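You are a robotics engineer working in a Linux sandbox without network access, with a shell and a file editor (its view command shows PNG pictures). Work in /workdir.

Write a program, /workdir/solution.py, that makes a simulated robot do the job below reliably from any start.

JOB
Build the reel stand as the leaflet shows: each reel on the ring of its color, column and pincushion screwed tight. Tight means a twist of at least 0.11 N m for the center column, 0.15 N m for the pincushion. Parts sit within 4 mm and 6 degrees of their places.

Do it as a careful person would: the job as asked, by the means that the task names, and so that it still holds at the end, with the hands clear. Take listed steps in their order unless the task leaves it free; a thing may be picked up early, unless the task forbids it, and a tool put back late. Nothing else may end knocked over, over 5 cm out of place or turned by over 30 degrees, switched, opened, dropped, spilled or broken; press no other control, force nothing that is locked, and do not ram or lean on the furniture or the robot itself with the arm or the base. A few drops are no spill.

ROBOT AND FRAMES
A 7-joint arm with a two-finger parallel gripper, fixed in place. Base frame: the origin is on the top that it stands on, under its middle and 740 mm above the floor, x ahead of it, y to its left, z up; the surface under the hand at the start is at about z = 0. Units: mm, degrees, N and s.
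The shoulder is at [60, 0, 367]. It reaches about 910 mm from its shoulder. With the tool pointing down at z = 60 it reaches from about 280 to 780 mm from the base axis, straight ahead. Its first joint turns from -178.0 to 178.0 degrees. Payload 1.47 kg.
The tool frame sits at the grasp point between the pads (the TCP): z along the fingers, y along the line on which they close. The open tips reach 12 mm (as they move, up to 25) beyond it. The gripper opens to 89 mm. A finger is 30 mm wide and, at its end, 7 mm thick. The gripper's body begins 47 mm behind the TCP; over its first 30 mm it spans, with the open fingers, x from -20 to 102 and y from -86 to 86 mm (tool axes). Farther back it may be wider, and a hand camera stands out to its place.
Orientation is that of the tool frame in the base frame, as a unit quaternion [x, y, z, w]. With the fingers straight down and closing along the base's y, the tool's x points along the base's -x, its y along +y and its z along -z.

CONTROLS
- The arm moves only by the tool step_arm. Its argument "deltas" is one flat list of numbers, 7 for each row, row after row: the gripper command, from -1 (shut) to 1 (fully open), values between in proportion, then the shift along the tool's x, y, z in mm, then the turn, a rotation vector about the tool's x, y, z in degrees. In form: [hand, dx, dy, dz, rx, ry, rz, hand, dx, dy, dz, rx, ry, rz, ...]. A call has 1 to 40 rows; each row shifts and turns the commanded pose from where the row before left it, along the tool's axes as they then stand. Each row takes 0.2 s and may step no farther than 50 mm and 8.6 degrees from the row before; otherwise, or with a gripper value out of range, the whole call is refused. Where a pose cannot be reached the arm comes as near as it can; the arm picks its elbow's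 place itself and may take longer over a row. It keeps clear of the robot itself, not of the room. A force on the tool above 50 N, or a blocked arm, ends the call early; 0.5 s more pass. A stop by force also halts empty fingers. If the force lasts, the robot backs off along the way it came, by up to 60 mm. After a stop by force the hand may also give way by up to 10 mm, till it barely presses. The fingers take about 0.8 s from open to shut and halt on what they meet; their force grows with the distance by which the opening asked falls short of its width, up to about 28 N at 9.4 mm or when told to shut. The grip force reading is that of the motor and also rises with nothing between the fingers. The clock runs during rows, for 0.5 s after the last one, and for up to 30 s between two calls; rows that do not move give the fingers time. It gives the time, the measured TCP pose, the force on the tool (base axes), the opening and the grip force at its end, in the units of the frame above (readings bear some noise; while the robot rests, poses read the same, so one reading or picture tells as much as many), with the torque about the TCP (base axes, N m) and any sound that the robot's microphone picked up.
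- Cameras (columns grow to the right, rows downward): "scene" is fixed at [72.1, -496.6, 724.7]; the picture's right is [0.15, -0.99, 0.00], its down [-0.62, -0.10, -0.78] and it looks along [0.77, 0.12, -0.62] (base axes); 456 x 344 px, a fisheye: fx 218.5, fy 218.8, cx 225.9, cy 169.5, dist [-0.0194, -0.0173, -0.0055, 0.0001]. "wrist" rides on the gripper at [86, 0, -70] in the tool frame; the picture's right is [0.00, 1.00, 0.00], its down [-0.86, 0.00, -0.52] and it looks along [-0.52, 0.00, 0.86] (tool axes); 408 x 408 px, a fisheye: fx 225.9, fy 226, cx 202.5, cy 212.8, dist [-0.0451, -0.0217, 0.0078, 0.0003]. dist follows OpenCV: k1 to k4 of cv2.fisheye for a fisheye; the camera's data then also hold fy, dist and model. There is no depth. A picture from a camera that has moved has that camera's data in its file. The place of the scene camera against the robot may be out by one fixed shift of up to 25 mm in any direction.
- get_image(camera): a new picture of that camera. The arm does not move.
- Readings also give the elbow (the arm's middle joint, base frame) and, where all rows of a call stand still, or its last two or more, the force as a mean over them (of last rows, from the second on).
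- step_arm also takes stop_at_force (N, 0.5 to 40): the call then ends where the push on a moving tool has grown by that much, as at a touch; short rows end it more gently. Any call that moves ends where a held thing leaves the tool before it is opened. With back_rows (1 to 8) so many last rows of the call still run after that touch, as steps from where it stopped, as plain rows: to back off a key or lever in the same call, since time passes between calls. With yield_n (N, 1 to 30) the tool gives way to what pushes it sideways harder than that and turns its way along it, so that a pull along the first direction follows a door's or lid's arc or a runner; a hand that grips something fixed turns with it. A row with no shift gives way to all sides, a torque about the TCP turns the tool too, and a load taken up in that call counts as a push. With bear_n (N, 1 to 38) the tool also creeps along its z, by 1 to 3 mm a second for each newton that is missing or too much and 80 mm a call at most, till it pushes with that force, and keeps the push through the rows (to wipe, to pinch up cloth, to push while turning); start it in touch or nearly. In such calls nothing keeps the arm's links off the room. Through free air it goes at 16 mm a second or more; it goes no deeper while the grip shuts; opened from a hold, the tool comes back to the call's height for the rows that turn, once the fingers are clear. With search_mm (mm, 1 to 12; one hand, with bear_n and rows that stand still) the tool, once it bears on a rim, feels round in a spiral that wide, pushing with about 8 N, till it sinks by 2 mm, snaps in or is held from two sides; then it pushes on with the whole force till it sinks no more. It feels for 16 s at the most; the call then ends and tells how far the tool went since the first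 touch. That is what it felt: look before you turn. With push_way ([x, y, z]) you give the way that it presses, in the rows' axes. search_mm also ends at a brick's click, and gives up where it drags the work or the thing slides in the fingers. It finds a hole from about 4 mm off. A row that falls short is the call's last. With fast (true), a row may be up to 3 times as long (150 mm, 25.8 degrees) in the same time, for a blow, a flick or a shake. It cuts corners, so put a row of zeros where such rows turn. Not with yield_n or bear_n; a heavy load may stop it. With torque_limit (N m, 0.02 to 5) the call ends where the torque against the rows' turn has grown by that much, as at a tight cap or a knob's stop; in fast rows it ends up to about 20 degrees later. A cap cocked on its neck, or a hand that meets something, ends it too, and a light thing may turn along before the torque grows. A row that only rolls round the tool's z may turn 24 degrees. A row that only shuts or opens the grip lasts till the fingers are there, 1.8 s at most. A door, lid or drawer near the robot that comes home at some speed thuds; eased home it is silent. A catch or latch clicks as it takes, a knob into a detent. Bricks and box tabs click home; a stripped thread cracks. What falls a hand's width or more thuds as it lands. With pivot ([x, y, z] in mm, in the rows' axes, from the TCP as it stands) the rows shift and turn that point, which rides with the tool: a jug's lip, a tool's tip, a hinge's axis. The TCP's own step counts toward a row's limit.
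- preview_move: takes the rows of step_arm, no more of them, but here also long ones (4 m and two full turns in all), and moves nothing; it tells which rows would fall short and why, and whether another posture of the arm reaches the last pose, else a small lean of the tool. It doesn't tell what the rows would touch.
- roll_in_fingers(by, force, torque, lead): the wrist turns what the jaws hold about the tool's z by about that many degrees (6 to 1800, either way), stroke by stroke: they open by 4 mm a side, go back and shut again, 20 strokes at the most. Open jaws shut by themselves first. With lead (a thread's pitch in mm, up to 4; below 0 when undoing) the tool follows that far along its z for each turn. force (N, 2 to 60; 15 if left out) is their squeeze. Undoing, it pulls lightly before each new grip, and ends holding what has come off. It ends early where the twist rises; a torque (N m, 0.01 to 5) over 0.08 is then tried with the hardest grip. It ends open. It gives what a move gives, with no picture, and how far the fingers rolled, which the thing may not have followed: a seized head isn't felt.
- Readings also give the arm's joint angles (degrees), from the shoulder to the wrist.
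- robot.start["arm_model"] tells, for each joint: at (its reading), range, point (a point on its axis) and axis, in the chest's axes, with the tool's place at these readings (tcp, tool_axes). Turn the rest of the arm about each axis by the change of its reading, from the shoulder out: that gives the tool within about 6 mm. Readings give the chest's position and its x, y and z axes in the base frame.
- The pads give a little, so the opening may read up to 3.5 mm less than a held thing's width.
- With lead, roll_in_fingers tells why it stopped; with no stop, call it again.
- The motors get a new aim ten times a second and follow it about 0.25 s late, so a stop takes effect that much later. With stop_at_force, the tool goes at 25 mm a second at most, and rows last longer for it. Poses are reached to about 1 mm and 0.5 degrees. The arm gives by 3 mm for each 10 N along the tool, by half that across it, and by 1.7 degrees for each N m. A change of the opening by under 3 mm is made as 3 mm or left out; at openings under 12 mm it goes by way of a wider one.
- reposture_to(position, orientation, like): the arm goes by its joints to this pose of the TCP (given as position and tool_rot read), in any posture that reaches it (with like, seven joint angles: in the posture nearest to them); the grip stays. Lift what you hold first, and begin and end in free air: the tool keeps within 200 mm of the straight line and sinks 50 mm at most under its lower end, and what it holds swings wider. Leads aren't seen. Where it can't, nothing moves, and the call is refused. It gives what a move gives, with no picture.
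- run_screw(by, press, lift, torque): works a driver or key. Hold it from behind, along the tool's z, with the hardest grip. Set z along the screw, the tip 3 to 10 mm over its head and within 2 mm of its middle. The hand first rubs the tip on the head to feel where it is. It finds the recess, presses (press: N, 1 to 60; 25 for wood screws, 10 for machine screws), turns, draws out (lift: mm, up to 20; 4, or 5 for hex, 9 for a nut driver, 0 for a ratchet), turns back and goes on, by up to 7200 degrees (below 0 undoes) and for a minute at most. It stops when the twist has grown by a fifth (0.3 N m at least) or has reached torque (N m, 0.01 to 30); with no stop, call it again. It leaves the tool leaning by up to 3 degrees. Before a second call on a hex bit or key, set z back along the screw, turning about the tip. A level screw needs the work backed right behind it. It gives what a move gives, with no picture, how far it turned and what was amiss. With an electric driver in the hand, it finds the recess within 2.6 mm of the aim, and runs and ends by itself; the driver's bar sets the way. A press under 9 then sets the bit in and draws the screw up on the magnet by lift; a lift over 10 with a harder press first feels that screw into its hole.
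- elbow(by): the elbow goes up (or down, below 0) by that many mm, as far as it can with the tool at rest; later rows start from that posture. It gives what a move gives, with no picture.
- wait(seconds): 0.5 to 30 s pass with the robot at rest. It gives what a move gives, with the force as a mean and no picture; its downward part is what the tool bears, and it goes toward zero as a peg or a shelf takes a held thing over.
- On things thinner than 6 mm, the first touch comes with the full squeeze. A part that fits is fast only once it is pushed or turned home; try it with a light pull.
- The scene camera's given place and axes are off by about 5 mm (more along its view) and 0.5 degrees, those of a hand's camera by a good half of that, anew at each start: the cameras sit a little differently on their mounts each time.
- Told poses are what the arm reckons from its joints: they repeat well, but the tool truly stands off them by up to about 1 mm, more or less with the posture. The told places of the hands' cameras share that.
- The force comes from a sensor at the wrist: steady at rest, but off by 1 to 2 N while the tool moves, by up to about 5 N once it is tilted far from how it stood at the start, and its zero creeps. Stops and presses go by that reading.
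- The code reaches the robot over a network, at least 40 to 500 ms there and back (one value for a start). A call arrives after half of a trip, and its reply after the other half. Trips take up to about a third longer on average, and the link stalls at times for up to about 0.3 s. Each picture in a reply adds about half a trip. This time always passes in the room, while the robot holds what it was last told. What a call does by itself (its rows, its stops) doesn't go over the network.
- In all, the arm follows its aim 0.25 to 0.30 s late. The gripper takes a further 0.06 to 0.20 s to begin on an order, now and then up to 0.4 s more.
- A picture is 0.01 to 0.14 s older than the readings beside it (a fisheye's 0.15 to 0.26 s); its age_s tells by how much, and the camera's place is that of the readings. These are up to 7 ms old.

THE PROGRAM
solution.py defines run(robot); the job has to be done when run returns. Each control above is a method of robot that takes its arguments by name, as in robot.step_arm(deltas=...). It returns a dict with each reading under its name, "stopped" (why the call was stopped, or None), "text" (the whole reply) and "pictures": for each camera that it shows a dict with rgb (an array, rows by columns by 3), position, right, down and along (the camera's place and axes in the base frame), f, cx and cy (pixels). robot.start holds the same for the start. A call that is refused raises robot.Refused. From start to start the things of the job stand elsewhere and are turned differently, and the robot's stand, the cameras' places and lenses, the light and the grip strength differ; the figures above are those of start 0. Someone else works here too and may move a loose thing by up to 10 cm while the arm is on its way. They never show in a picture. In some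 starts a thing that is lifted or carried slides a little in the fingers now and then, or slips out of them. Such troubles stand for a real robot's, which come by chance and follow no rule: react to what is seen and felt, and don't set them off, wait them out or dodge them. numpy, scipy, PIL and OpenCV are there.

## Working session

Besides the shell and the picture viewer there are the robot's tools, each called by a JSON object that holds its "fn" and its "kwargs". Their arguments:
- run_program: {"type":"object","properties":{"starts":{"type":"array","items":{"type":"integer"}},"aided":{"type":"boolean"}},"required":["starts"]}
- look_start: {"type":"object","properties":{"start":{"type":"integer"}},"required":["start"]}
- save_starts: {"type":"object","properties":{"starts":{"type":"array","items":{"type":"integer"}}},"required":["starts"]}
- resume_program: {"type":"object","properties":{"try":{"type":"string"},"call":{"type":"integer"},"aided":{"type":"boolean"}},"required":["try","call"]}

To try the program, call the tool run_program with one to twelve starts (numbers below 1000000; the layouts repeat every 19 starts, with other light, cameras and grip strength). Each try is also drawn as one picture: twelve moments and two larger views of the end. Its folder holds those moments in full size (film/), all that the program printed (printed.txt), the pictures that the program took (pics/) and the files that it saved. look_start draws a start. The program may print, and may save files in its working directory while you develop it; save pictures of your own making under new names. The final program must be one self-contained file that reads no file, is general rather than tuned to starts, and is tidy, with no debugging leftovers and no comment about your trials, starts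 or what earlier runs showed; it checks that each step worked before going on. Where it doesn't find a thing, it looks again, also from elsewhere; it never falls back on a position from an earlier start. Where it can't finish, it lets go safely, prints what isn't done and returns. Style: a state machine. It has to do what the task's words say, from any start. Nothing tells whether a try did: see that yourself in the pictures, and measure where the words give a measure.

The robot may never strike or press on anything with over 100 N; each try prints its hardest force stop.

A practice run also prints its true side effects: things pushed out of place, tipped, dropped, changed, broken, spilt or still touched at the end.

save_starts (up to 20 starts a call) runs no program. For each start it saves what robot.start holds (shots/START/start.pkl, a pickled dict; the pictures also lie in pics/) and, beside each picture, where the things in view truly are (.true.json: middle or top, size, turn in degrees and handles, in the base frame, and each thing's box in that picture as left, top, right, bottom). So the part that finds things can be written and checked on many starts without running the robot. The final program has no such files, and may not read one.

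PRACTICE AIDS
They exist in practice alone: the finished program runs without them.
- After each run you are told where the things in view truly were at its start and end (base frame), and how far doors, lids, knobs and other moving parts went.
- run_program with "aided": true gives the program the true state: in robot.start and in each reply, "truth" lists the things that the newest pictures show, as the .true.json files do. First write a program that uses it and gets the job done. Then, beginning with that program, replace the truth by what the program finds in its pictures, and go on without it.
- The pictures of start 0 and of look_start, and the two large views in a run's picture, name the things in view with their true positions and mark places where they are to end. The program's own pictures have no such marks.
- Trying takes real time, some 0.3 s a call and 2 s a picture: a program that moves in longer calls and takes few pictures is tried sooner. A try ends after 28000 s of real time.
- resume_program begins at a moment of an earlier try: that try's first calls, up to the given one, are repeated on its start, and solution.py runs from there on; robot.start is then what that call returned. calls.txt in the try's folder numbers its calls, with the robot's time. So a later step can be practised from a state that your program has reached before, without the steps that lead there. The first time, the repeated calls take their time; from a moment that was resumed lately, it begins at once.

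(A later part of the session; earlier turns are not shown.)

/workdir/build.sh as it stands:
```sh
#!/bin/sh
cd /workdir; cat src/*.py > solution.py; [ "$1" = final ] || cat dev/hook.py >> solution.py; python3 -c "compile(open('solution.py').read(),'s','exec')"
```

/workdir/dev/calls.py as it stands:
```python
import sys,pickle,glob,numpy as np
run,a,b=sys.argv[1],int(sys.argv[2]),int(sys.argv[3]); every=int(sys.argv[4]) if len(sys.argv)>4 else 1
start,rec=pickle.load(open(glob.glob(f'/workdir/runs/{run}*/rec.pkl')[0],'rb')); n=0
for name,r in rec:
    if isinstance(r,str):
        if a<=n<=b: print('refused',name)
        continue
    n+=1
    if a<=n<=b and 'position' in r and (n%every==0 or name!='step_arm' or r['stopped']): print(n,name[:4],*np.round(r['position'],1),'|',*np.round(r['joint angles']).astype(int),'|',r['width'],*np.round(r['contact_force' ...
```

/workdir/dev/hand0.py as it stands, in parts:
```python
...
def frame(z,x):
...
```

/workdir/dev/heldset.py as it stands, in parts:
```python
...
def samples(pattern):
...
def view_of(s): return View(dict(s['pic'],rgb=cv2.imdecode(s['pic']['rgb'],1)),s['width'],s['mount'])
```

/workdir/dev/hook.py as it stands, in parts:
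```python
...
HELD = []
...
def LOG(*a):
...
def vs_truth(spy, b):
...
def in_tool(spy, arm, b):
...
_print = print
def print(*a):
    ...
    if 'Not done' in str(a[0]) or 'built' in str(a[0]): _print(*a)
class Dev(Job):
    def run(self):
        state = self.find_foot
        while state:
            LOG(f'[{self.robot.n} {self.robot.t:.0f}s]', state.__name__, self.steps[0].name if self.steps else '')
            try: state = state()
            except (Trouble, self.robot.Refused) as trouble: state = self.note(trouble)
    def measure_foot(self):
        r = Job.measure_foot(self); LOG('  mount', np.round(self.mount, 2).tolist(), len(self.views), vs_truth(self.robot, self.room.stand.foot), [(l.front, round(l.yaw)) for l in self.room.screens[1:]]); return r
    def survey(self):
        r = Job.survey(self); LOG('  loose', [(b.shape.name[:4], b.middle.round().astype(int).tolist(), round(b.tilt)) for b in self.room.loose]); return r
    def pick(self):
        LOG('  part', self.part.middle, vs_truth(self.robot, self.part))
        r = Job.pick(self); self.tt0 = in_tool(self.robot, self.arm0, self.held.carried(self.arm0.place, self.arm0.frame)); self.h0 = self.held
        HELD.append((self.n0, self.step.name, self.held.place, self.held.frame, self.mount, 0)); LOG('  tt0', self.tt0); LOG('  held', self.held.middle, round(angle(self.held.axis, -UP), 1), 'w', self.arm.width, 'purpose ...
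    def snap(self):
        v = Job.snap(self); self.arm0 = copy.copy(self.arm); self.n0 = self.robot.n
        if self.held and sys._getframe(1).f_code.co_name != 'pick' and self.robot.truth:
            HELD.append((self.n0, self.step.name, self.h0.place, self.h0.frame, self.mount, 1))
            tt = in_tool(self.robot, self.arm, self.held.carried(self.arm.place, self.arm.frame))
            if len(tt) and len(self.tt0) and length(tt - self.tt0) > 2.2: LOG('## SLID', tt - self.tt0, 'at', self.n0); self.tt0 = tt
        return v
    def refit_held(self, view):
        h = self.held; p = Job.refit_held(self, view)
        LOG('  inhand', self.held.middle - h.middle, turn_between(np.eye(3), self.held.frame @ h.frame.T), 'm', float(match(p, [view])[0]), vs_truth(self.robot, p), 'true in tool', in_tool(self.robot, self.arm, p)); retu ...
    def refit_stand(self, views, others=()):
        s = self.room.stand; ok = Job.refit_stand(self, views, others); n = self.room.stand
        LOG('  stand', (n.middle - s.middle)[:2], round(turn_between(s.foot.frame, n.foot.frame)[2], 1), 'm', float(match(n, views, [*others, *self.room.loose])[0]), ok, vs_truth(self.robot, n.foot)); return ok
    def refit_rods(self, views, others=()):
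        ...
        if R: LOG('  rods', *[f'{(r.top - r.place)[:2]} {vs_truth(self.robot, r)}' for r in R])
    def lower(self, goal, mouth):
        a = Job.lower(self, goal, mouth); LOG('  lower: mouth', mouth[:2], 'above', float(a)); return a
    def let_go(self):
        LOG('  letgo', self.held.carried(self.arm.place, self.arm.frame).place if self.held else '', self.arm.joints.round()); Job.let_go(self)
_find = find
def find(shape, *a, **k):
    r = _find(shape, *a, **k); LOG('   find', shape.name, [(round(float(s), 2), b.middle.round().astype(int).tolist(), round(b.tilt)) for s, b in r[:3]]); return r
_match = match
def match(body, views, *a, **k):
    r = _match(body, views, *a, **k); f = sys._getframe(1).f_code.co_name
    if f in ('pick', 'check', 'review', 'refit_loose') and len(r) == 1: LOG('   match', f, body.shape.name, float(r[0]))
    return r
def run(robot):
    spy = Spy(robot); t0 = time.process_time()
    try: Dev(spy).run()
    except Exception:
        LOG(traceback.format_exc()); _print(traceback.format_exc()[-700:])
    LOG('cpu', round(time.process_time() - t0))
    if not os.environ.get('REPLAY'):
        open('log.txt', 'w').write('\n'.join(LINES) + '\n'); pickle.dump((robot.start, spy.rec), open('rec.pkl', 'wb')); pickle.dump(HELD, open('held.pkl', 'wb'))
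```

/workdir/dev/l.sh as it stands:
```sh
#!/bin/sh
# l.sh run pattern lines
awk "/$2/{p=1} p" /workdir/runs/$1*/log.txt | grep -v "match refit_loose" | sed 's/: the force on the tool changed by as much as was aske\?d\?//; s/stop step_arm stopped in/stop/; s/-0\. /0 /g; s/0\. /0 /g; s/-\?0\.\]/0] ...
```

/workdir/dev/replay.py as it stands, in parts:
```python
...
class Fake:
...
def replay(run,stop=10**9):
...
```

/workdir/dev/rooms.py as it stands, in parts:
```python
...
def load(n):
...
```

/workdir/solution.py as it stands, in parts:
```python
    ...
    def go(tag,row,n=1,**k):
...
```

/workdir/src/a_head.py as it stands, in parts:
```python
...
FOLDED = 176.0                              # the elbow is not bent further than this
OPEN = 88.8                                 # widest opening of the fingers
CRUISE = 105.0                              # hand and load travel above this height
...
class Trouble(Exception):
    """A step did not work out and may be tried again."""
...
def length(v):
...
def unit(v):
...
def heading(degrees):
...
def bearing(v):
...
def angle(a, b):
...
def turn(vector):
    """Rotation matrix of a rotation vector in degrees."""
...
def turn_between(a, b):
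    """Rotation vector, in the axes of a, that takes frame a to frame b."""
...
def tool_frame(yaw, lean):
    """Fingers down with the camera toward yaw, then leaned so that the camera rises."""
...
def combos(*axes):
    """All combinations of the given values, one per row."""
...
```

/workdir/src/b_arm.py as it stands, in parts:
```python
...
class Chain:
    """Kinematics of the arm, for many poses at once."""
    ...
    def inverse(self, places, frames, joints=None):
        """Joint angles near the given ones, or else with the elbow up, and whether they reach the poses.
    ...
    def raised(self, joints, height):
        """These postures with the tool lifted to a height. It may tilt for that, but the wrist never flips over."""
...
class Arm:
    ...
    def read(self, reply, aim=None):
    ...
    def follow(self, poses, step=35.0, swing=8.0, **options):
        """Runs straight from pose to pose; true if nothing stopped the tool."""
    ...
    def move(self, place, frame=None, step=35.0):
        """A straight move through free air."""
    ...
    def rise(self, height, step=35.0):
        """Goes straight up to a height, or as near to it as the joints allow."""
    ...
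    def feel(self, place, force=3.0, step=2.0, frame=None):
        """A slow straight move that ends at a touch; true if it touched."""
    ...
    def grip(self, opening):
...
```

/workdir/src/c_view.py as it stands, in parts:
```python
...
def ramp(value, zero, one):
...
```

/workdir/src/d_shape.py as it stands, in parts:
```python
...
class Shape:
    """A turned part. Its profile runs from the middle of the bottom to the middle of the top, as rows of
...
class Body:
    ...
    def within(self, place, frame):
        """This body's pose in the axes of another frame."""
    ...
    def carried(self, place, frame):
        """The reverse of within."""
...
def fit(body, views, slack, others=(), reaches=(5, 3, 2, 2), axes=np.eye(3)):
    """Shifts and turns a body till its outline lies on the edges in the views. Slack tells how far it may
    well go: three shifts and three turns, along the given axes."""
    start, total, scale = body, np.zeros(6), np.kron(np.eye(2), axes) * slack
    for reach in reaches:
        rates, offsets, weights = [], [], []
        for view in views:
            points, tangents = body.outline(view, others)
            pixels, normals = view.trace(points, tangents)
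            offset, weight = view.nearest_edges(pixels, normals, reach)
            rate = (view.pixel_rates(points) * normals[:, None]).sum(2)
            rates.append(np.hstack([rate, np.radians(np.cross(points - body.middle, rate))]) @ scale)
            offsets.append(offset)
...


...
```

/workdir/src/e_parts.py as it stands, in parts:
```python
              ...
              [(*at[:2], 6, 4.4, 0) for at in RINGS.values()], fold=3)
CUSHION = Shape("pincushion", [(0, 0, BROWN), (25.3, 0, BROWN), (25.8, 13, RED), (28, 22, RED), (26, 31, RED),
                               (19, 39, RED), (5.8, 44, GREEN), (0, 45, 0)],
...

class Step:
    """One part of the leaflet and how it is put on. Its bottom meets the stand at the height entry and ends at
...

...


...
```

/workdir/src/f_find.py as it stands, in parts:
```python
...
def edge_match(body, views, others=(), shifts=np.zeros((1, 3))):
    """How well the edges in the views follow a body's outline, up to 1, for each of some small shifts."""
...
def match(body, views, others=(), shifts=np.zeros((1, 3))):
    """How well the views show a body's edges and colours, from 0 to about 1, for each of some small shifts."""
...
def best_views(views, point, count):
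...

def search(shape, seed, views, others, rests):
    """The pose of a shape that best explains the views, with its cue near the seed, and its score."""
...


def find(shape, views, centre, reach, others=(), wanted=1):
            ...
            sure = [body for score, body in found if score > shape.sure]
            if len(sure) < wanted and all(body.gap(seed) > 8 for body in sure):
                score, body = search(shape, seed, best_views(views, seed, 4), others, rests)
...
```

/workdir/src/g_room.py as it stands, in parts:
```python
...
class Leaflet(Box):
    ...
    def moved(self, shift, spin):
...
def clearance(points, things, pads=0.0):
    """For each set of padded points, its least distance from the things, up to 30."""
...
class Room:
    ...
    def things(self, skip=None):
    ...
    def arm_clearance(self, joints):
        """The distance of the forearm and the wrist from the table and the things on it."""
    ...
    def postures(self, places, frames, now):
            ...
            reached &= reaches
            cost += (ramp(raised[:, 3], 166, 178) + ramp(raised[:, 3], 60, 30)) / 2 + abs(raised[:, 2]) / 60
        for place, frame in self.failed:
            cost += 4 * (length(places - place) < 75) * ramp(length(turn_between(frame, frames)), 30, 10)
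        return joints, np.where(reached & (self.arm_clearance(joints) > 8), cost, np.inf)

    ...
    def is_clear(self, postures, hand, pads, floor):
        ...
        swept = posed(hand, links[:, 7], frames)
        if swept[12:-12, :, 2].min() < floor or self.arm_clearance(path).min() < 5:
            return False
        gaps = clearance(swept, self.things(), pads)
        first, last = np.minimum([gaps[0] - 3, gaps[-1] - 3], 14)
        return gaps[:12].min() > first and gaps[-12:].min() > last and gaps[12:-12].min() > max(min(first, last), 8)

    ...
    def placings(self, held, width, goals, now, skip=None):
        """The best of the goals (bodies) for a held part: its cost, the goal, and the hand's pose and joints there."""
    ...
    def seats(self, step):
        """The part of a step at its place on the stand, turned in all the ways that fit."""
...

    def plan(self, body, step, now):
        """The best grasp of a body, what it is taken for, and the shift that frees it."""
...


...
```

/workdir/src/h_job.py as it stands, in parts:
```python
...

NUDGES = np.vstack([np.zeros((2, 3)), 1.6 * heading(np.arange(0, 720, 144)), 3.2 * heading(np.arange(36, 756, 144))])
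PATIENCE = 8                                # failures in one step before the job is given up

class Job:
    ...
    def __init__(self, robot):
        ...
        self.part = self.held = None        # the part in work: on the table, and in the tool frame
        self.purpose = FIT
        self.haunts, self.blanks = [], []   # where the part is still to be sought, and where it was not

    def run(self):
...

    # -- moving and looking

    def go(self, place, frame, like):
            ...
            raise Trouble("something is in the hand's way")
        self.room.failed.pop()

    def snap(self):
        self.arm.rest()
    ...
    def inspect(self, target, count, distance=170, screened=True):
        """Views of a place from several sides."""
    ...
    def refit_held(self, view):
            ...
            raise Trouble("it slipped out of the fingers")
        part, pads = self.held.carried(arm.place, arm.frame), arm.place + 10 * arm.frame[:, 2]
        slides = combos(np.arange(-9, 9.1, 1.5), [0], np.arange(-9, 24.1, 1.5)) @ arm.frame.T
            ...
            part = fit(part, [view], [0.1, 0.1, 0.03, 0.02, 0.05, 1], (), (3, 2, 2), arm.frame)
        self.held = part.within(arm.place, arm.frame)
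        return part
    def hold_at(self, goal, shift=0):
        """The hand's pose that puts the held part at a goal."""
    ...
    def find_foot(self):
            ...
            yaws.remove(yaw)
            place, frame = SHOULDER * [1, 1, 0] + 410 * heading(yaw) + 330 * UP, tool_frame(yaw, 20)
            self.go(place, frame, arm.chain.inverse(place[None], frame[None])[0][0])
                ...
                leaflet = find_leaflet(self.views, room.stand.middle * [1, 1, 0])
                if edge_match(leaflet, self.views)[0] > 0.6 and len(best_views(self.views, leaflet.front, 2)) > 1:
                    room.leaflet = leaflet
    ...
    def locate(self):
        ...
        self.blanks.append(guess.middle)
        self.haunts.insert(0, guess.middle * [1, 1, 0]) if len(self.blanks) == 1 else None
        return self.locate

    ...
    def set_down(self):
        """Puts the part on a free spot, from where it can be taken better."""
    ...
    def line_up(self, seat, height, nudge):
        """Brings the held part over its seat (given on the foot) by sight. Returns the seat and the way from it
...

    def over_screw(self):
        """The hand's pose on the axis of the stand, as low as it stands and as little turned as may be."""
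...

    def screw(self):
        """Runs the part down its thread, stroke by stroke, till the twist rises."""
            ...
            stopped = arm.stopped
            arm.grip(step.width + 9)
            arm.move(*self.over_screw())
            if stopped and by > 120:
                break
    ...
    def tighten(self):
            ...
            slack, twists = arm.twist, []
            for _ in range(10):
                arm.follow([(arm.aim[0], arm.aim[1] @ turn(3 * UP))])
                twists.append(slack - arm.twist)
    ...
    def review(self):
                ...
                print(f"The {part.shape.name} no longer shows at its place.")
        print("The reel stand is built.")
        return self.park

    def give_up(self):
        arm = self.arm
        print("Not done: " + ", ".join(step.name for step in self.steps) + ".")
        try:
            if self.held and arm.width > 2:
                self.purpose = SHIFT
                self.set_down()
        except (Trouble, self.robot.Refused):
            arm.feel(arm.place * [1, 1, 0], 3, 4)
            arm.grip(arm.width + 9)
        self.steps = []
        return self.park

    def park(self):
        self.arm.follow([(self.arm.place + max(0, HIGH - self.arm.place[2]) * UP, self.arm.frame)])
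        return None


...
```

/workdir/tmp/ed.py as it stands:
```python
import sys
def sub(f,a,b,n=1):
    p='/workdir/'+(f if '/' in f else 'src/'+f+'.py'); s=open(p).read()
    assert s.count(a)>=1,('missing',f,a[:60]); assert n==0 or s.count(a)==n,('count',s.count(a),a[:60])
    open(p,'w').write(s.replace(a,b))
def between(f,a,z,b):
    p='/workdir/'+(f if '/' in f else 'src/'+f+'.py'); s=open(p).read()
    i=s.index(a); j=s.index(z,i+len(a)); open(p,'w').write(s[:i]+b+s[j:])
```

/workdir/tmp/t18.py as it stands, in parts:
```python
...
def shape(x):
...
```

```bash
cd /workdir; python3 - <<'E'
import glob,json,numpy as np
R={}
for f in glob.glob('shots/*/pics/000_scene.true.json')+glob.glob('shots/*/*scene*.true.json'):
    n=int(f.split('/')[1]); d=json.load(open(f)); d=d if isinstance(d,list) else d.get('things',d)
    for t in d:
        if t['name']=='stand foot': c=t['centre']; R.setdefault(n%19,[]).append((n,round(np.hypot(c[0]-60,c[1])),round(np.degrees(np.arctan2(c[1],c[0]-60))),t['yaw']))
for k in sorted(R): print(k,sorted(set(R[k])))
E
python3 dev/calls.py 021_start2 1 1 >/dev/null; dev/l.sh 021_start2 "insert centre" 24
```

```text
0 [(0, 474, -62, -90.0), (19, 474, -62, -90.0)]
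1 [(1, 413, 10, -135.0), (20, 413, 10, -135.0)]
2 [(2, 233, -9, -135.0), (21, 233, -9, -135.0)]
3 [(3, 303, 7, -135.0)]
4 [(4, 389, -46, 180.0), (23, 389, -46, 180.0)]
5 [(5, 274, -15, -135.0), (24, 274, -15, -135.0)]
6 [(6, 425, -41, 180.0), (25, 425, -41, 180.0)]
7 [(7, 336, 0, -135.0), (26, 336, 0, -135.0)]
9 [(9, 389, -46, 180.0)]
11 [(11, 303, 7, -135.0)]
12 [(12, 356, -52, 180.0)]
13 [(13, 425, -41, -180.0)]
14 [(14, 286, 54, -90.0), (33, 286, 54, -90.0), (52, 286, 54, -90.0)]
15 [(15, 356, 52, -90.0)]
16 [(16, 356, 52, -90.0)]
17 [(17, 336, 0, -135.0)]
18 [(18, 425, -41, 180.0)]
[178 263s] insert centre column
 inhand [0 0 0] [ 0 0 0] m 0.74 T[ 1. 0.5 -0.6] tilt 0/0 tt [-0.1 -0.6 6. ]
 stand [0.1 0.1] -0.10 m 1.07 True T[ 0.7 0 -0.4] tilt 0/0
 inhand [0 0 0] [0 0 0] m 0.70 T[ 0.7 -0.4 0.3] tilt 0/0 tt [ 0.7 -0.8 6.9]
 stand [0 -0.2] 0.10 m 1.07 True T[ 0.6 -0.2 -0.4] tilt 0/0
 stop row 14 [289.9 -35.7 81.4] [ 0.3 -1.5 -3.1] [-0.13, -0.02, 0.0] 25.50
 lower: mouth [0 0] above -0.20
[191 282s] screw centre column
 fingers rolled: 120.0
 fingers rolled: 900.0
 stop roll_in_fingers the twist at the wrist rose to the torque asked for [280 -37.6 75.9] [-0.2 -0.1 -0.1] [0.02, -0.02, -0.02] 38.50
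 fingers rolled: 1.0
[205 378s] tighten centre column
## centre column: the arm does not reach its goal
[236 413s] recover centre column
 letgo [-20 1. 10 176. -3. 4. 54.]
[240 418s] check centre column
 stand [0 0] 0.00 m 0.13 False T[ 4.6 -8.2 -0.4] tilt 0/0
 find foot [(0.93, [287, -27, 13], 0), (0.17, [290, 68, 13], 0), (0.12, [139, -174, 13], 0)]
 stand [0 0] 0.00 m 0.93 True T[ 0.9 0 -0.4] tilt 0/0
[259 438s] check centre column
 stand [-0.1 -0.2] -0.10 m 1.09 True T[ 0.8 -0.2 -0.4] tilt 0/0
 match check centre column 0.84
[266 449s] take_up_screw centre column
```

```bash
cd /workdir; dev/l.sh 021_start5 "insert pinc" 34; python3 - <<'E'
exec(open('/workdir/dev/replay.py').read())
f=Fake('021_start5'); ch=Chain(f.start['arm_model'])
for r in (233,250,265,275,285,300):
    pl=np.array([[60+r,0,z] for z in (78,135,175,200)],float); j,ok=ch.inverse(pl,tool_frame(np.zeros(4),np.zeros(4)))
    _print(r,j[:,3],j[:,5],j[:,2],ok)
E
```

```text
[818 1119s] insert pincushion
 inhand [ 0 0 0] [0 0 0] m 0.77 T[-1. -1.4 0.5] tilt 0/0 tt [ 1.8 -0.2 5.7]
 stand [-0.1 0.4] -0.80 m 0.69 True T[ 0.2 -0.2 -0.4] tilt 0/0
 inhand [0 0 0] [0 0 0] m 0.82 T[-1.3 -1.7 0.5] tilt 0/0 tt [ 2.3 -0.2 5.7]
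 stand [0.3 0.2] 0.00 m 0.69 True T[ 0.5 0 -0.4] tilt 0/0
 stop row 10 [323.4 -71.8 139.5] [-1.6 0.5 -2.2] [-0.07, -0.16, 0.01] 55.30
 lower: mouth [0 0] above 0.30
[828 1130s] screw pincushion
 fingers rolled: 120.0
 fingers rolled: 900.0
 fingers rolled: 900.0
 stop roll_in_fingers the twist at the wrist rose to the torque asked for [324.6 -70.4 137.8] [-0.6 -0.1 -0.9] [0.02, -0.07, 0.0] 67.60
 fingers rolled: 363.0
[844 1308s] tighten pincushion
 letgo [-16. -13. 1. 168. 0 25. 30]
[855 1320s] check pincushion
 stand [-0.5 0.3] 0.60 m 0.83 True T[ 0 0.3 -0.4] tilt 0/0
 match check pincushion 0.87
## pincushion: in place, 3.0 mm and 0.3 degrees off, tightened with 0.64 N m
[863 1327s] begin_step 
[863 1327s] review 
 stand [0.1 0.1] 0.30 m 0.80 True T[ 0.1 0.4 -0.4] tilt 0/0
 match review green reel 0.76
 match review red reel 0.84
 match review blue reel 0.76
 match review thimble 0.55
 match review top plate 0.66
 match review pincushion 0.59
## The reel stand is built.
[878 1340s] park 
cpu 80
233 [175.4 176.3 174.7 172.8] [ 4.6 25.2 38.8 46.3] [1.9 3.7 2.  2. ] [ True  True  True  True]
250 [172.3 173.1 171.6 169.9] [ 5.7 24.2 36.8 43.9] [1.6 2.  2.  2. ] [ True  True  True  True]
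265 [169.5 170.2 168.9 167.2] [ 6.7 23.8 35.5 42.3] [1.4 2.1 2.  2. ] [ True  True  True  True]
275 [167.6 168.3 167.  165.5] [ 7.5 23.6 34.9 41.5] [1.2 2.1 2.1 2. ] [ True  True  True  True]
285 [165.7 166.4 165.1 163.7] [ 8.2 23.6 34.4 40.8] [1.2 2.1 2.1 2. ] [ True  True  True  True]
300 [162.8 163.5 162.3 160.9] [ 9.4 23.7 33.9 40. ] [1.1 2.1 2.1 2.1] [ True  True  True  True]
```

```bash
cd /workdir/tmp; export OMP_NUM_THREADS=1 OPENBLAS_NUM_THREADS=1; cat > e1.py <<'E'
from ed import *
between('e_parts','CUSHION = Shape(','class Step','''CUSHION = Shape("pincushion", [(0, 0, BROWN), (15, 0, BROWN), (15, 7.3, BROWN), (26, 7.3, BROWN), (25.6, 17.5, RED),
                               (27.5, 22.5, RED), (27.5, 29.5, RED), (22.3, 38.3, RED), (5.8, 44.4, GREEN), (0, 45, 0)],
                (RED, 28 * UP, 14), [(0, 1, LEVELS)] + [(tilt, 18, (0, 8)) for tilt in (15, 34, 60, 88, 120)], 0.8)


''')
sub('f_find','''def search(shape, seed''','''def seat_in_fingers(part, view, place, frame):
    """The pose of a held part, which may have slid or turned. A slide downward is likely, and so is a turn about
    its own axis; any other change has to match much better."""
    slides = combos(np.arange(-9, 9.1, 1.5), [0], np.arange(-9, 24.1, 1.5)) @ frame.T
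    moves = length(slides) > 0
    odd = moves & (np.minimum(angle(slides, -UP), angle(slides, frame[:, 2])) > 14)
    spins = [(swing * frame[:, 1], True) for swing in np.arange(-24, 25, 3) if swing]
    spins += [(spin * part.axis, False) for spin in (np.arange(-16, 17, 2) if part.shape.fold else [0])]
    tried = []
    for spin, swung in spins:
        body = part.moved((turn(spin) - np.eye(3)) @ (part.middle - place - 10 * frame[:, 2]), spin)
        doubts = 0.08 * (moves | swung) + 0.002 * (length(slides) + length(spin)) * (1 + 2 * (odd | swung)) + 0.17 * (odd | swung)
        scores = match(body, [view], (), slides) - doubts
        tried.append((scores.max(), moves[scores.argmax()] or swung, body.moved(slides[scores.argmax()])))
    _, slid, part = max(tried, key=lambda t: t[0])
    if slid:
        return fit(part, [view], [0.2, 0.1, 0.4, 0.1, 0.3, 1], (), (3, 2, 2), frame)
    return fit(part, [view], [0.1, 0.1, 0.03, 0.02, 0.05, 1], (), (3, 2, 2), frame) if part.shape.fold else part


def search(shape, seed''')
between('h_job','        part, pads = self.held.carried(arm.place, arm.frame), arm.place + 10','        self.held = part.within','        part = seat_in_fingers(self.held.carried(arm.place, arm.frame), view, arm.place, arm.frame)\n')
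E
python3 e1.py; cat > t19.py <<'E'
exec(open('/workdir/dev/heldset.py').read())
import collections
R=collections.defaultdict(list); cnt=collections.Counter()
for s in samples('02[01]_*'):
    if not s['later']: continue
    key=(s['run'],s['step'].name); cnt[key]+=1
    if cnt[key]>6 and cnt[key]%6: continue
    v=view_of(s); b=seat_in_fingers(s['part'],v,s['place'],s['frame'])
    d=(b.middle-s['part'].middle)@s['frame']; e=d-s['off']; R[s['step'].shape.name[-6:]].append((length(s['off']),length(e)))
    if length(e)>2.2 or abs(b.tilt-s['tilt'])>3: _print(s['run'],s['n'],s['step'].name[:9],'off',s['off'],'d',d,'tilt %.0f/%d'%(b.tilt,s['tilt']),'m %.2f %.2f'%(match(s['part'],[v])[0],match(b,[v])[0]))
for k,v in R.items(): v=np.array(v); _print(k,len(v),v.mean(0).round(2).tolist(),v.max(0))
E
time python3 t19.py | tail -50
```

```text
020_start8 455 blue reel off [-0.2  0.1  1.4] d [0. 0. 0.] tilt 0/179 m 0.82 0.82
020_start8 492 blue reel off [-0.5 -0.2  0.1] d [0. 0. 0.] tilt 0/180 m 0.95 0.95
020_start8 495 blue reel off [-0.4  0.3  0.4] d [0. 0. 0.] tilt 0/180 m 0.90 0.90
021_start10 1039 top plate off [ 2.5 -0.1  2. ] d [0.1 0.  5.8] tilt 0/2 m 0.24 0.78
021_start10 1063 top plate off [ 2.1 -0.2  2.5] d [0.1 0.  5.6] tilt 5/6 m 0.26 0.77
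021_start10 1084 top plate off [ 3.2 -0.1  2.5] d [0.  0.  5.7] tilt 3/2 m 0.20 0.75
021_start10 1108 top plate off [3.2 0.  2.8] d [0.1 0.1 5.5] tilt 4/4 m 0.24 0.73
021_start10 1129 top plate off [3.2 0.2 2.1] d [0.  0.1 5.8] tilt 3/0 m 0.21 0.74
021_start10 1153 top plate off [ 3.4 -0.   2.3] d [0.2 0.  6.1] tilt 5/8 m 0.21 0.75
021_start10 1174 top plate off [ 4.9 -0.   7.6] d [ 3.1  0.  10.6] tilt 3/3 m 0.17 0.79
021_start10 1200 top plate off [5.4 0.2 8.6] d [ 3.1  0.1 10.7] tilt 6/1 m 0.17 0.77
021_start10 1225 top plate off [ 5.6 -0.5  8.4] d [ 1.7  0.1 12.5] tilt 20/27 m 0.18 0.63
021_start10 1249 top plate off [5.2 0.3 8.5] d [ 3.2  0.  10.9] tilt 6/1 m 0.16 0.76
021_start10 1274 top plate off [5.4 0.5 8.9] d [ 1.8  0.1 12.7] tilt 20/26 m 0.18 0.57
021_start5 385 green ree off [ 0.3  0.8 -0.7] d [0. 0. 0.] tilt 95/85 m 0.90 0.90
021_start5 391 green ree off [ 0.2  1.2 -0.7] d [0. 0. 0.] tilt 95/85 m 0.90 0.90
021_start5 435 green ree off [ 0.1  1.2 -0.3] d [0. 0. 0.] tilt 0/179 m 0.88 0.88
021_start5 474 green ree off [-0.4  0.1 -0.1] d [0. 0. 0.] tilt 0/180 m 0.93 0.93
021_start5 477 green ree off [0.  1.1 0.3] d [0. 0. 0.] tilt 0/180 m 0.90 0.90
021_start5 825 pincushio off [ 2.1 -0.2  0.5] d [0. 0. 0.] tilt 0/0 m 0.80 0.80
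021_start7 394 green ree off [ 0.8  0.  -0.9] d [0. 0. 0.] tilt 0/179 m 0.85 0.85
021_start7 433 green ree off [-0.2 -0.6  0.2] d [0. 0. 0.] tilt 0/180 m 0.95 0.95
021_start7 436 green ree off [ 0.2 -0.6  0.4] d [0. 0. 0.] tilt 0/179 m 0.95 0.95
021_start7 869 pincushio off [ 2.7 -0.1 -0.6] d [0. 0. 0.] tilt 0/0 m 0.79 0.79
021_start7 874 pincushio off [ 2.4 -0.1  0.1] d [0. 0. 0.] tilt 0/0 m 0.79 0.79
021_start9 398 green ree off [-0. -0. -0.] d [0. 0. 0.] tilt 0/180 m 0.87 0.87
021_start9 436 green ree off [-0.  -0.1 -0.1] d [0. 0. 0.] tilt 0/180 m 0.92 0.92
021_start9 439 green ree off [0.3 0.  0.3] d [0. 0. 0.] tilt 0/180 m 0.95 0.95
column 55 [1.92, 1.14] [24.3  2.1]
rod 60 [0.9, 0.9] [2.2 2.2]
n reel 38 [0.74, 0.74] [1.4 1.4]
d reel 20 [0.8, 0.8] [2. 2.]
e reel 22 [0.75, 0.75] [1.5 1.5]
himble 18 [0.86, 0.86] [1.5 1.5]
 plate 55 [2.81, 1.43] [10.4  5.7]
ushion 23 [1.61, 1.64] [2.8 2.8]
real	0m23.622s
user	0m23.190s
sys	0m0.318s
```

```bash
cd /workdir/tmp; export OMP_NUM_THREADS=1 OPENBLAS_NUM_THREADS=1; cat > e2.py <<'E'
from ed import *
between('f_find','def seat_in_fingers','def search(shape','''def seat_in_fingers(part, view, place, frame):
    """The pose of a held part, which may have slid or turned. A turn about its own axis or a slide downward is
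    readily believed; any other change has to match much better."""
    slides = combos(np.arange(-9, 9.1, 1.5), [0], np.arange(-9, 24.1, 1.5)) @ frame.T
    spins = [spin * part.axis for spin in (np.arange(-16, 17, 2) if part.shape.fold else [0])]
    swings = [swing * frame[:, 1] for swing in np.arange(-24, 25, 3) if swing]
    turned = [part.moved((turn(spin) - np.eye(3)) @ (part.middle - place - 10 * frame[:, 2]), spin) for spin in spins + swings]
    swung = np.arange(len(turned))[:, None] >= len(spins)
    moved = swung | (length(slides) > 0)
    odd = swung | moved & (np.minimum(angle(slides, -UP), angle(slides, frame[:, 2])) > 14)
    scores = np.array([match(body, [view], (), slides) for body in turned])
    scores -= 0.002 * (length(slides) + length(np.array(spins + swings))[:, None]) * (1 + odd) + 0.03 * odd
    slid = (scores - 0.08 - 0.15 * odd)[moved].max() > scores[~moved].max()
    k, j = np.unravel_index(np.where(moved == slid, scores, -1).argmax(), scores.shape)
    part = turned[k].moved(slides[j])
    if slid:
        return fit(part, [view], [0.3, 0.1, 0.4, 0.1, 0.3, 1], (), (3, 2, 2), frame)
    return fit(part, [view], [0.1, 0.1, 0.03, 0.02, 0.05, 1], (), (3, 2, 2), frame) if part.shape.fold else part


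''')
E
python3 e2.py; sed -i "s/abs(b.tilt-s\['tilt'\])>3/abs(abs(b.tilt-90)-abs(s['tilt']-90))>3/" t19.py; python3 t19.py | tail -30
```

```text
021_start5 825 pincushio off [ 2.1 -0.2  0.5] d [0. 0. 0.] tilt 0/0 m 0.80 0.80
021_start7 869 pincushio off [ 2.7 -0.1 -0.6] d [0. 0. 0.] tilt 0/0 m 0.79 0.79
021_start7 874 pincushio off [ 2.4 -0.1  0.1] d [0. 0. 0.] tilt 0/0 m 0.79 0.79
column 55 [1.92, 1.13] [24.3  2.1]
rod 60 [0.9, 0.9] [2.2 2.2]
n reel 38 [0.74, 0.74] [1.4 1.4]
d reel 20 [0.8, 0.8] [2. 2.]
e reel 22 [0.75, 0.75] [1.5 1.5]
himble 18 [0.86, 0.86] [1.5 1.5]
 plate 55 [2.81, 0.78] [10.4  2. ]
ushion 23 [1.61, 1.56] [2.8 2.8]
```

```bash
cd /workdir/tmp; export OMP_NUM_THREADS=1 OPENBLAS_NUM_THREADS=1; cat > t20.py <<'E'
exec(open('/workdir/dev/replay.py').read())
import re
for d in sys.argv[1:] or ['020_start19','020_start6','020_start8','021_start5','021_start7','021_start9']:
  for f in sorted(glob.glob(f'/workdir/runs/{d}*/log.txt')):
    run=f.split('/')[-2]; L=open(f).read(); m=re.search(r'\[(\d+) \d+s\] check top plate',L)
    if not m: continue
    n0=int(m.group(1)); fk=Fake(run); n=0; out=[]
    for name,r in fk.rec:
        if isinstance(r,str): continue
        n+=1
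        if n>n0 and r.get('pictures'):
            T={t['name']:t for t in r['truth']}
            if 'top plate' in T and 'stand foot' in T: out.append((round((T['top plate']['yaw']-T['stand foot']['yaw']+60)%120-60),round(T['stand foot']['yaw'])))
    _print(run,[o for k,o in enumerate(out) if k==0 or o!=out[k-1]],re.findall(r'with (\S+) N m',L))
E
python3 t20.py
```

```text
020_start19 [(-1, -90)] ['0.34', '0.58']
020_start6 [(0, -180)] ['0.24', '0.48']
020_start8 [(0, 180)] ['0.23', '0.58']
021_start5 [(0, -135)] ['0.31', '0.64']
021_start7 [(5, -135)] ['0.27', '0.52']
021_start9 [(-4, 180), (-9, 180)] ['0.23', '0.47']
```

```bash
cd /workdir/tmp; export OMP_NUM_THREADS=1 OPENBLAS_NUM_THREADS=1; cat > e3.py <<'E'
from ed import *
# --- guards
sub('d_shape','''    for reach in reaches:
        rates, offsets, weights = [], [], []''','''    for reach in reaches if views else ():
        rates, offsets, weights = [], [], []''')
sub('f_find','''if len(sure) < wanted and all(body.gap(seed) > 8 for body in sure):''','''if len(sure) < wanted and all(body.gap(seed) > 8 for body in sure) and best_views(views, seed, 1):''')
# --- room
sub('g_room','''/ 2 + abs(raised[:, 2]) / 60
''','''/ 2 + abs(raised[:, 2]) / 60
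            cost += ramp(raised[:, 3], FOLDED - 3.5, FOLDED - 0.5)
''')
between('g_room','        if swept[12:-12, :, 2].min() < floor','        first, last = np.minimum','''        if swept[12:-12, :, 2].min() < floor:
            return False
        for gaps in (self.arm_clearance(path), clearance(swept, self.walls, pads)):
            if gaps.min() < min(gaps[0] - 4, gaps[-1] - 4, 5):
                return False
        gaps = clearance(swept, [thing for thing in self.things() if thing not in self.walls], pads)
''')
sub('g_room','''    def plan(self, body''','''    def outward(self):
        """A short slide over free table that takes the foot away from the arm; none if it is far enough."""
        foot = self.stand.foot
        way = (foot.place - SHOULDER) * [1, 1, 0]
        if length(way) > NEAREST:
            return np.zeros(3)
        slides, ways = combos((10, 20, 30, 40), bearing(way) + np.arange(-45, 46, 15)).T
        shifts = slides[:, None] * heading(ways)
        rims = foot.place + shifts[:, None] + (FOOT.radius + 8) * heading(np.arange(0, 360, 10))
        gains = np.minimum(length(way + shifts), NEAREST + 12) - 0.1 * slides + self.ground.gap(rims).mean(1)
        return shifts[(gains - 40 * ramp(clearance(rims + 15 * UP, self.things(foot)), 15, 0)).argmax()]

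    def plan(self, body''')
sub('a_head','''OPEN = 88.8 ''','''NEAREST = 262.0                             # nearer to the first joint, the wrist cannot screw steadily
OPEN = 88.8 ''')
# --- job
sub('h_job','''NUDGES = np.vstack([np.zeros((2, 3)), 1.6 * heading(np.arange(0, 720, 144)), 3.2 * heading(np.arange(36, 756, 144))])''',
'''NUDGES = np.vstack([np.zeros((2, 3)), 1.4 * heading(144 * np.arange(5)), 2.8 * heading(36 + 154 * np.arange(7))])''')
between('h_job','    def run(self):','    # -- moving and looking','''    def run(self):
        state = self.find_foot
        while state:
            try:
                state = state()
            except Exception as trouble:    # a refused call or a fit that breaks down is a failure like any other
                state = None if state == self.park else self.note(trouble)
        print(f"Not done: {', '.join(step.name for step in self.steps)}." if self.steps else "The reel stand is built.")

    @property
    def step(self):
        return self.steps[0]

    def note(self, trouble):
        """Counts a failure and picks the state that deals with it."""
        if not self.steps:
            print(f"The last look at the stand failed: {trouble}.")
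            return self.park
        print(f"{self.step.name}: {trouble}")
        self.step.failures += 1
        if self.step.failures < PATIENCE:
            return self.recover
        return self.give_up if self.step.failures < PATIENCE + 4 else self.park

''')
sub('h_job','''410 * heading(yaw) + 330 * UP, tool_frame(yaw, 20)''','''320 * heading(yaw) + 345 * UP, tool_frame(yaw, 26)''')
sub('h_job','''                if edge_match(leaflet, self.views)[0] > 0.6 and''','''                enough = 0.6 if any(abs(a - around) < 60 for a in yaws) else 0.4
                if edge_match(leaflet, self.views)[0] > enough and''')
sub('h_job','''        self.haunts.insert(0, guess.middle * [1, 1, 0]) if len(self.blanks) == 1 else None
''','''        if len(self.blanks) == 1:
            self.haunts.insert(0, guess.middle * [1, 1, 0])
''')
sub('h_job','''        room.failed.pop()
        self.snap()
''','''        room.failed.pop()
''')
between('h_job','    def lower(self','    def over_screw','''    def lower(self, goal, mouth):
        """Lowers the held part from over its mouth toward its goal, and returns how far above that it stops.
        Where it sticks halfway, it is shifted a little, or turned if it has more holes than one."""
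        arm, step = self.arm, self.step
        depth, spins = step.entry - step.rest, (2.5, -2.5, 5, -5, 0, 0, 3.5, -3.5, 7, -7)
        legs = [mouth + (depth - 12) * UP, 0.7 * mouth + 20 * UP] if depth > LONG else []
        end, frame = self.hold_at(goal, (0 if legs else mouth) - 3 * UP)
        if not any(arm.feel(self.hold_at(goal, leg)[0], 3, 3) for leg in legs):
            arm.feel(end, 3, 2)
        for k, spin in enumerate(spins):
            above = self.held.carried(arm.place, arm.frame).place[2] - step.rest
            if not 4 < above < depth - 14:
                break
            turned = goal.moved(0, spin * UP * bool(step.shape.fold))
            place, twisted = self.hold_at(turned, 2.5 * heading(137 * k) if legs else mouth + 0.2 * min(k, 4) * heading(137 * k))
            arm.move(arm.place + 2 * UP)
            arm.move(place + (above + 2) * UP, twisted)
            if not arm.feel(place + (above - 6) * UP, 3, 2):
                arm.feel(end, 3, 2, frame)
        return self.held.carried(arm.place, arm.frame).place[2] - step.rest

    def insert(self):
        """Lowers the part onto its seat; where it lands on a rim, tries again close by."""
        arm, room, step = self.arm, self.room, self.step
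        depth, highest = step.entry - step.rest, -np.inf
        for attempt, nudge in enumerate(NUDGES):
            if attempt and depth > LONG:
                views = self.inspect(room.stand.foot.place + 85 * UP, 2)
                self.refit_stand(views)
                self.refit_rods(views)
            if not attempt or depth > LONG:
                cost, goal, place, frame, joints = room.placings(self.held, step.width, room.seats(step), arm.joints)
                if cost == np.inf:
                    raise Trouble("the hand has no room at the stand")
                seat = goal.within(room.stand.foot.place, room.stand.foot.frame)
                self.go(place + (depth + 40) * UP, frame, joints)
            goal, mouth = self.line_up(seat, step.entry + 12, nudge)
            if step.lead and (angle(self.held.axis, -UP) > 4 or abs(self.held.place[0]) > 3):
                raise Trouble("it sits askew in the fingers")
            above = self.lower(goal, mouth)
            if arm.width < step.width - 4:
                raise Trouble("it slipped out of the fingers")
            if above < min(4, depth / 2) or above < min(7, highest - 0.8 * depth):
                arm.move(arm.place + 0.5 * UP)
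                if step.lead:
                    return self.screw
                self.let_go()
                return self.check
            highest = max(highest, above)
            arm.feel(arm.place + (depth + 12 - above) * UP, 8, 4)
        raise Trouble("it does not go on")

''')
sub('h_job','''PATIENCE = 8 ''','''LONG = 50                                   # a part that goes on farther than this runs down a rod
PATIENCE = 8 ''')
sub('h_job','''            arm.grip(step.width + 9)
            arm.move(*self.over_screw())
            if stopped''','''            if by == 120:
                self.draw_outward()
            arm.grip(step.width + 9)
            arm.move(*self.over_screw())
            if stopped''')
sub('h_job','''    def screw(self):''','''    def draw_outward(self):
        """Slides the foot by its column if it stands too near to the arm."""
        arm, room = self.arm, self.room
        shift = room.outward()
        if self.step.shape is COLUMN and shift.any() and not self.drawn:
            self.drawn = True
            arm.grip(0)
            arm.feel(arm.place + shift, 10, 3)
            arm.move(arm.place - 0.6 * unit(shift))
            room.stand = room.stand.moved((arm.place - room.stand.middle) * [1, 1, 0])

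    def screw(self):''')
sub('h_job','''        self.purpose = FIT
''','''        self.purpose = FIT
        self.drawn = False                  # whether the foot has been slid outward
''')
sub('h_job','''            for _ in range(10):
                arm.follow([(arm.aim[0], arm.aim[1] @ turn(3 * UP))])''','''            for _ in range(20):
                arm.follow([(arm.aim[0], arm.aim[1] @ turn(1.5 * UP))])''')
sub('h_job','''        print("The reel stand is built.")
''','')
between('h_job','    def give_up','def run(robot)','''    def give_up(self):
        """Puts down what is held: on a free spot or, failing that, on what lies below."""
        arm, step = self.arm, self.step
        if self.held and arm.width > step.width - 4:
            self.purpose = SHIFT if step.failures % 2 else STAND_UP
            if step.failures < PATIENCE + 3:
                self.set_down()
            elif arm.feel(arm.place * [1, 1, 0], 3, 4):
                self.let_go()
        return self.park

    def park(self):
        self.arm.rise(HIGH)
        return None


''')
# --- hook
between('dev/hook.py','class Dev(Job):','    def measure_foot','''class Dev(Job):
    def run(self):
        state = self.find_foot
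        while state:
            LOG(f'[{self.robot.n} {self.robot.t:.0f}s]', state.__name__, self.steps[0].name if self.steps else '')
            try: state = state()
            except Exception as trouble:
                if not isinstance(trouble, (Trouble, self.robot.Refused)): LOG(traceback.format_exc()); _print(traceback.format_exc()[-500:])
                state = None if state == self.park else self.note(trouble)
        print(f"Not done: {', '.join(step.name for step in self.steps)}." if self.steps else "The reel stand is built.")
''')
between('dev/hook.py','        r = Job.pick(self); self.tt0','    def refit_stand','''        r = Job.pick(self); LOG('  held', self.held.middle, round(angle(self.held.axis, -UP), 1), 'w', self.arm.width, 'purpose', self.purpose, self.arm.joints.round()); return r
    def refit_held(self, view):
        h = self.held; p = Job.refit_held(self, view); tt = in_tool(self.robot, self.arm, p)
        HELD.append((self.robot.n, self.step.name, h.place, h.frame, self.mount, 1))
        if len(tt) and length(tt - h.middle) > 2.3: LOG('## SLID', (tt - h.middle).round().astype(int), 'left %.0f' % length(tt - self.held.middle))
        elif len(tt) and length(tt - self.held.middle) > 2.3: LOG('## BADFIT', (tt - self.held.middle).round().astype(int))
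        LOG('  inhand', self.held.middle - h.middle, turn_between(np.eye(3), self.held.frame @ h.frame.T), 'm', float(match(p, [view])[0]), vs_truth(self.robot, p)); return p
''')
E
python3 e3.py; cd ..; ./build.sh; python3 - <<'E'
exec(open('/workdir/dev/replay.py').read())
f=Fake('021_start5'); ch=Chain(f.start['arm_model'])
y=np.arange(-120,121,60.); j,ok=ch.inverse(SHOULDER*[1,1,0]+320*heading(y)+345*UP,tool_frame(y,26+0*y)); _print(j,ok)
E
```

```text
[[-121.6  -53.4    1.6  164.4    2.1   43.    -1.6]
 [ -61.6  -53.4    1.6  164.4    2.1   43.    -1.6]
 [  -1.6  -53.4    1.6  164.4    2.1   43.    -1.6]
 [  58.4  -53.4    1.6  164.4    2.1   43.    -1.6]
 [ 118.4  -53.4    1.6  164.4    2.1   43.    -1.6]] [ True  True  True  True  True]
```

```bash
cd /workdir; sed -i 's/320 \* heading(yaw) + 345 \* UP, tool_frame(yaw, 26)/330 * heading(yaw) + 335 * UP, tool_frame(yaw, 22)/' src/h_job.py; ./build.sh
```

```text
(no output)
```

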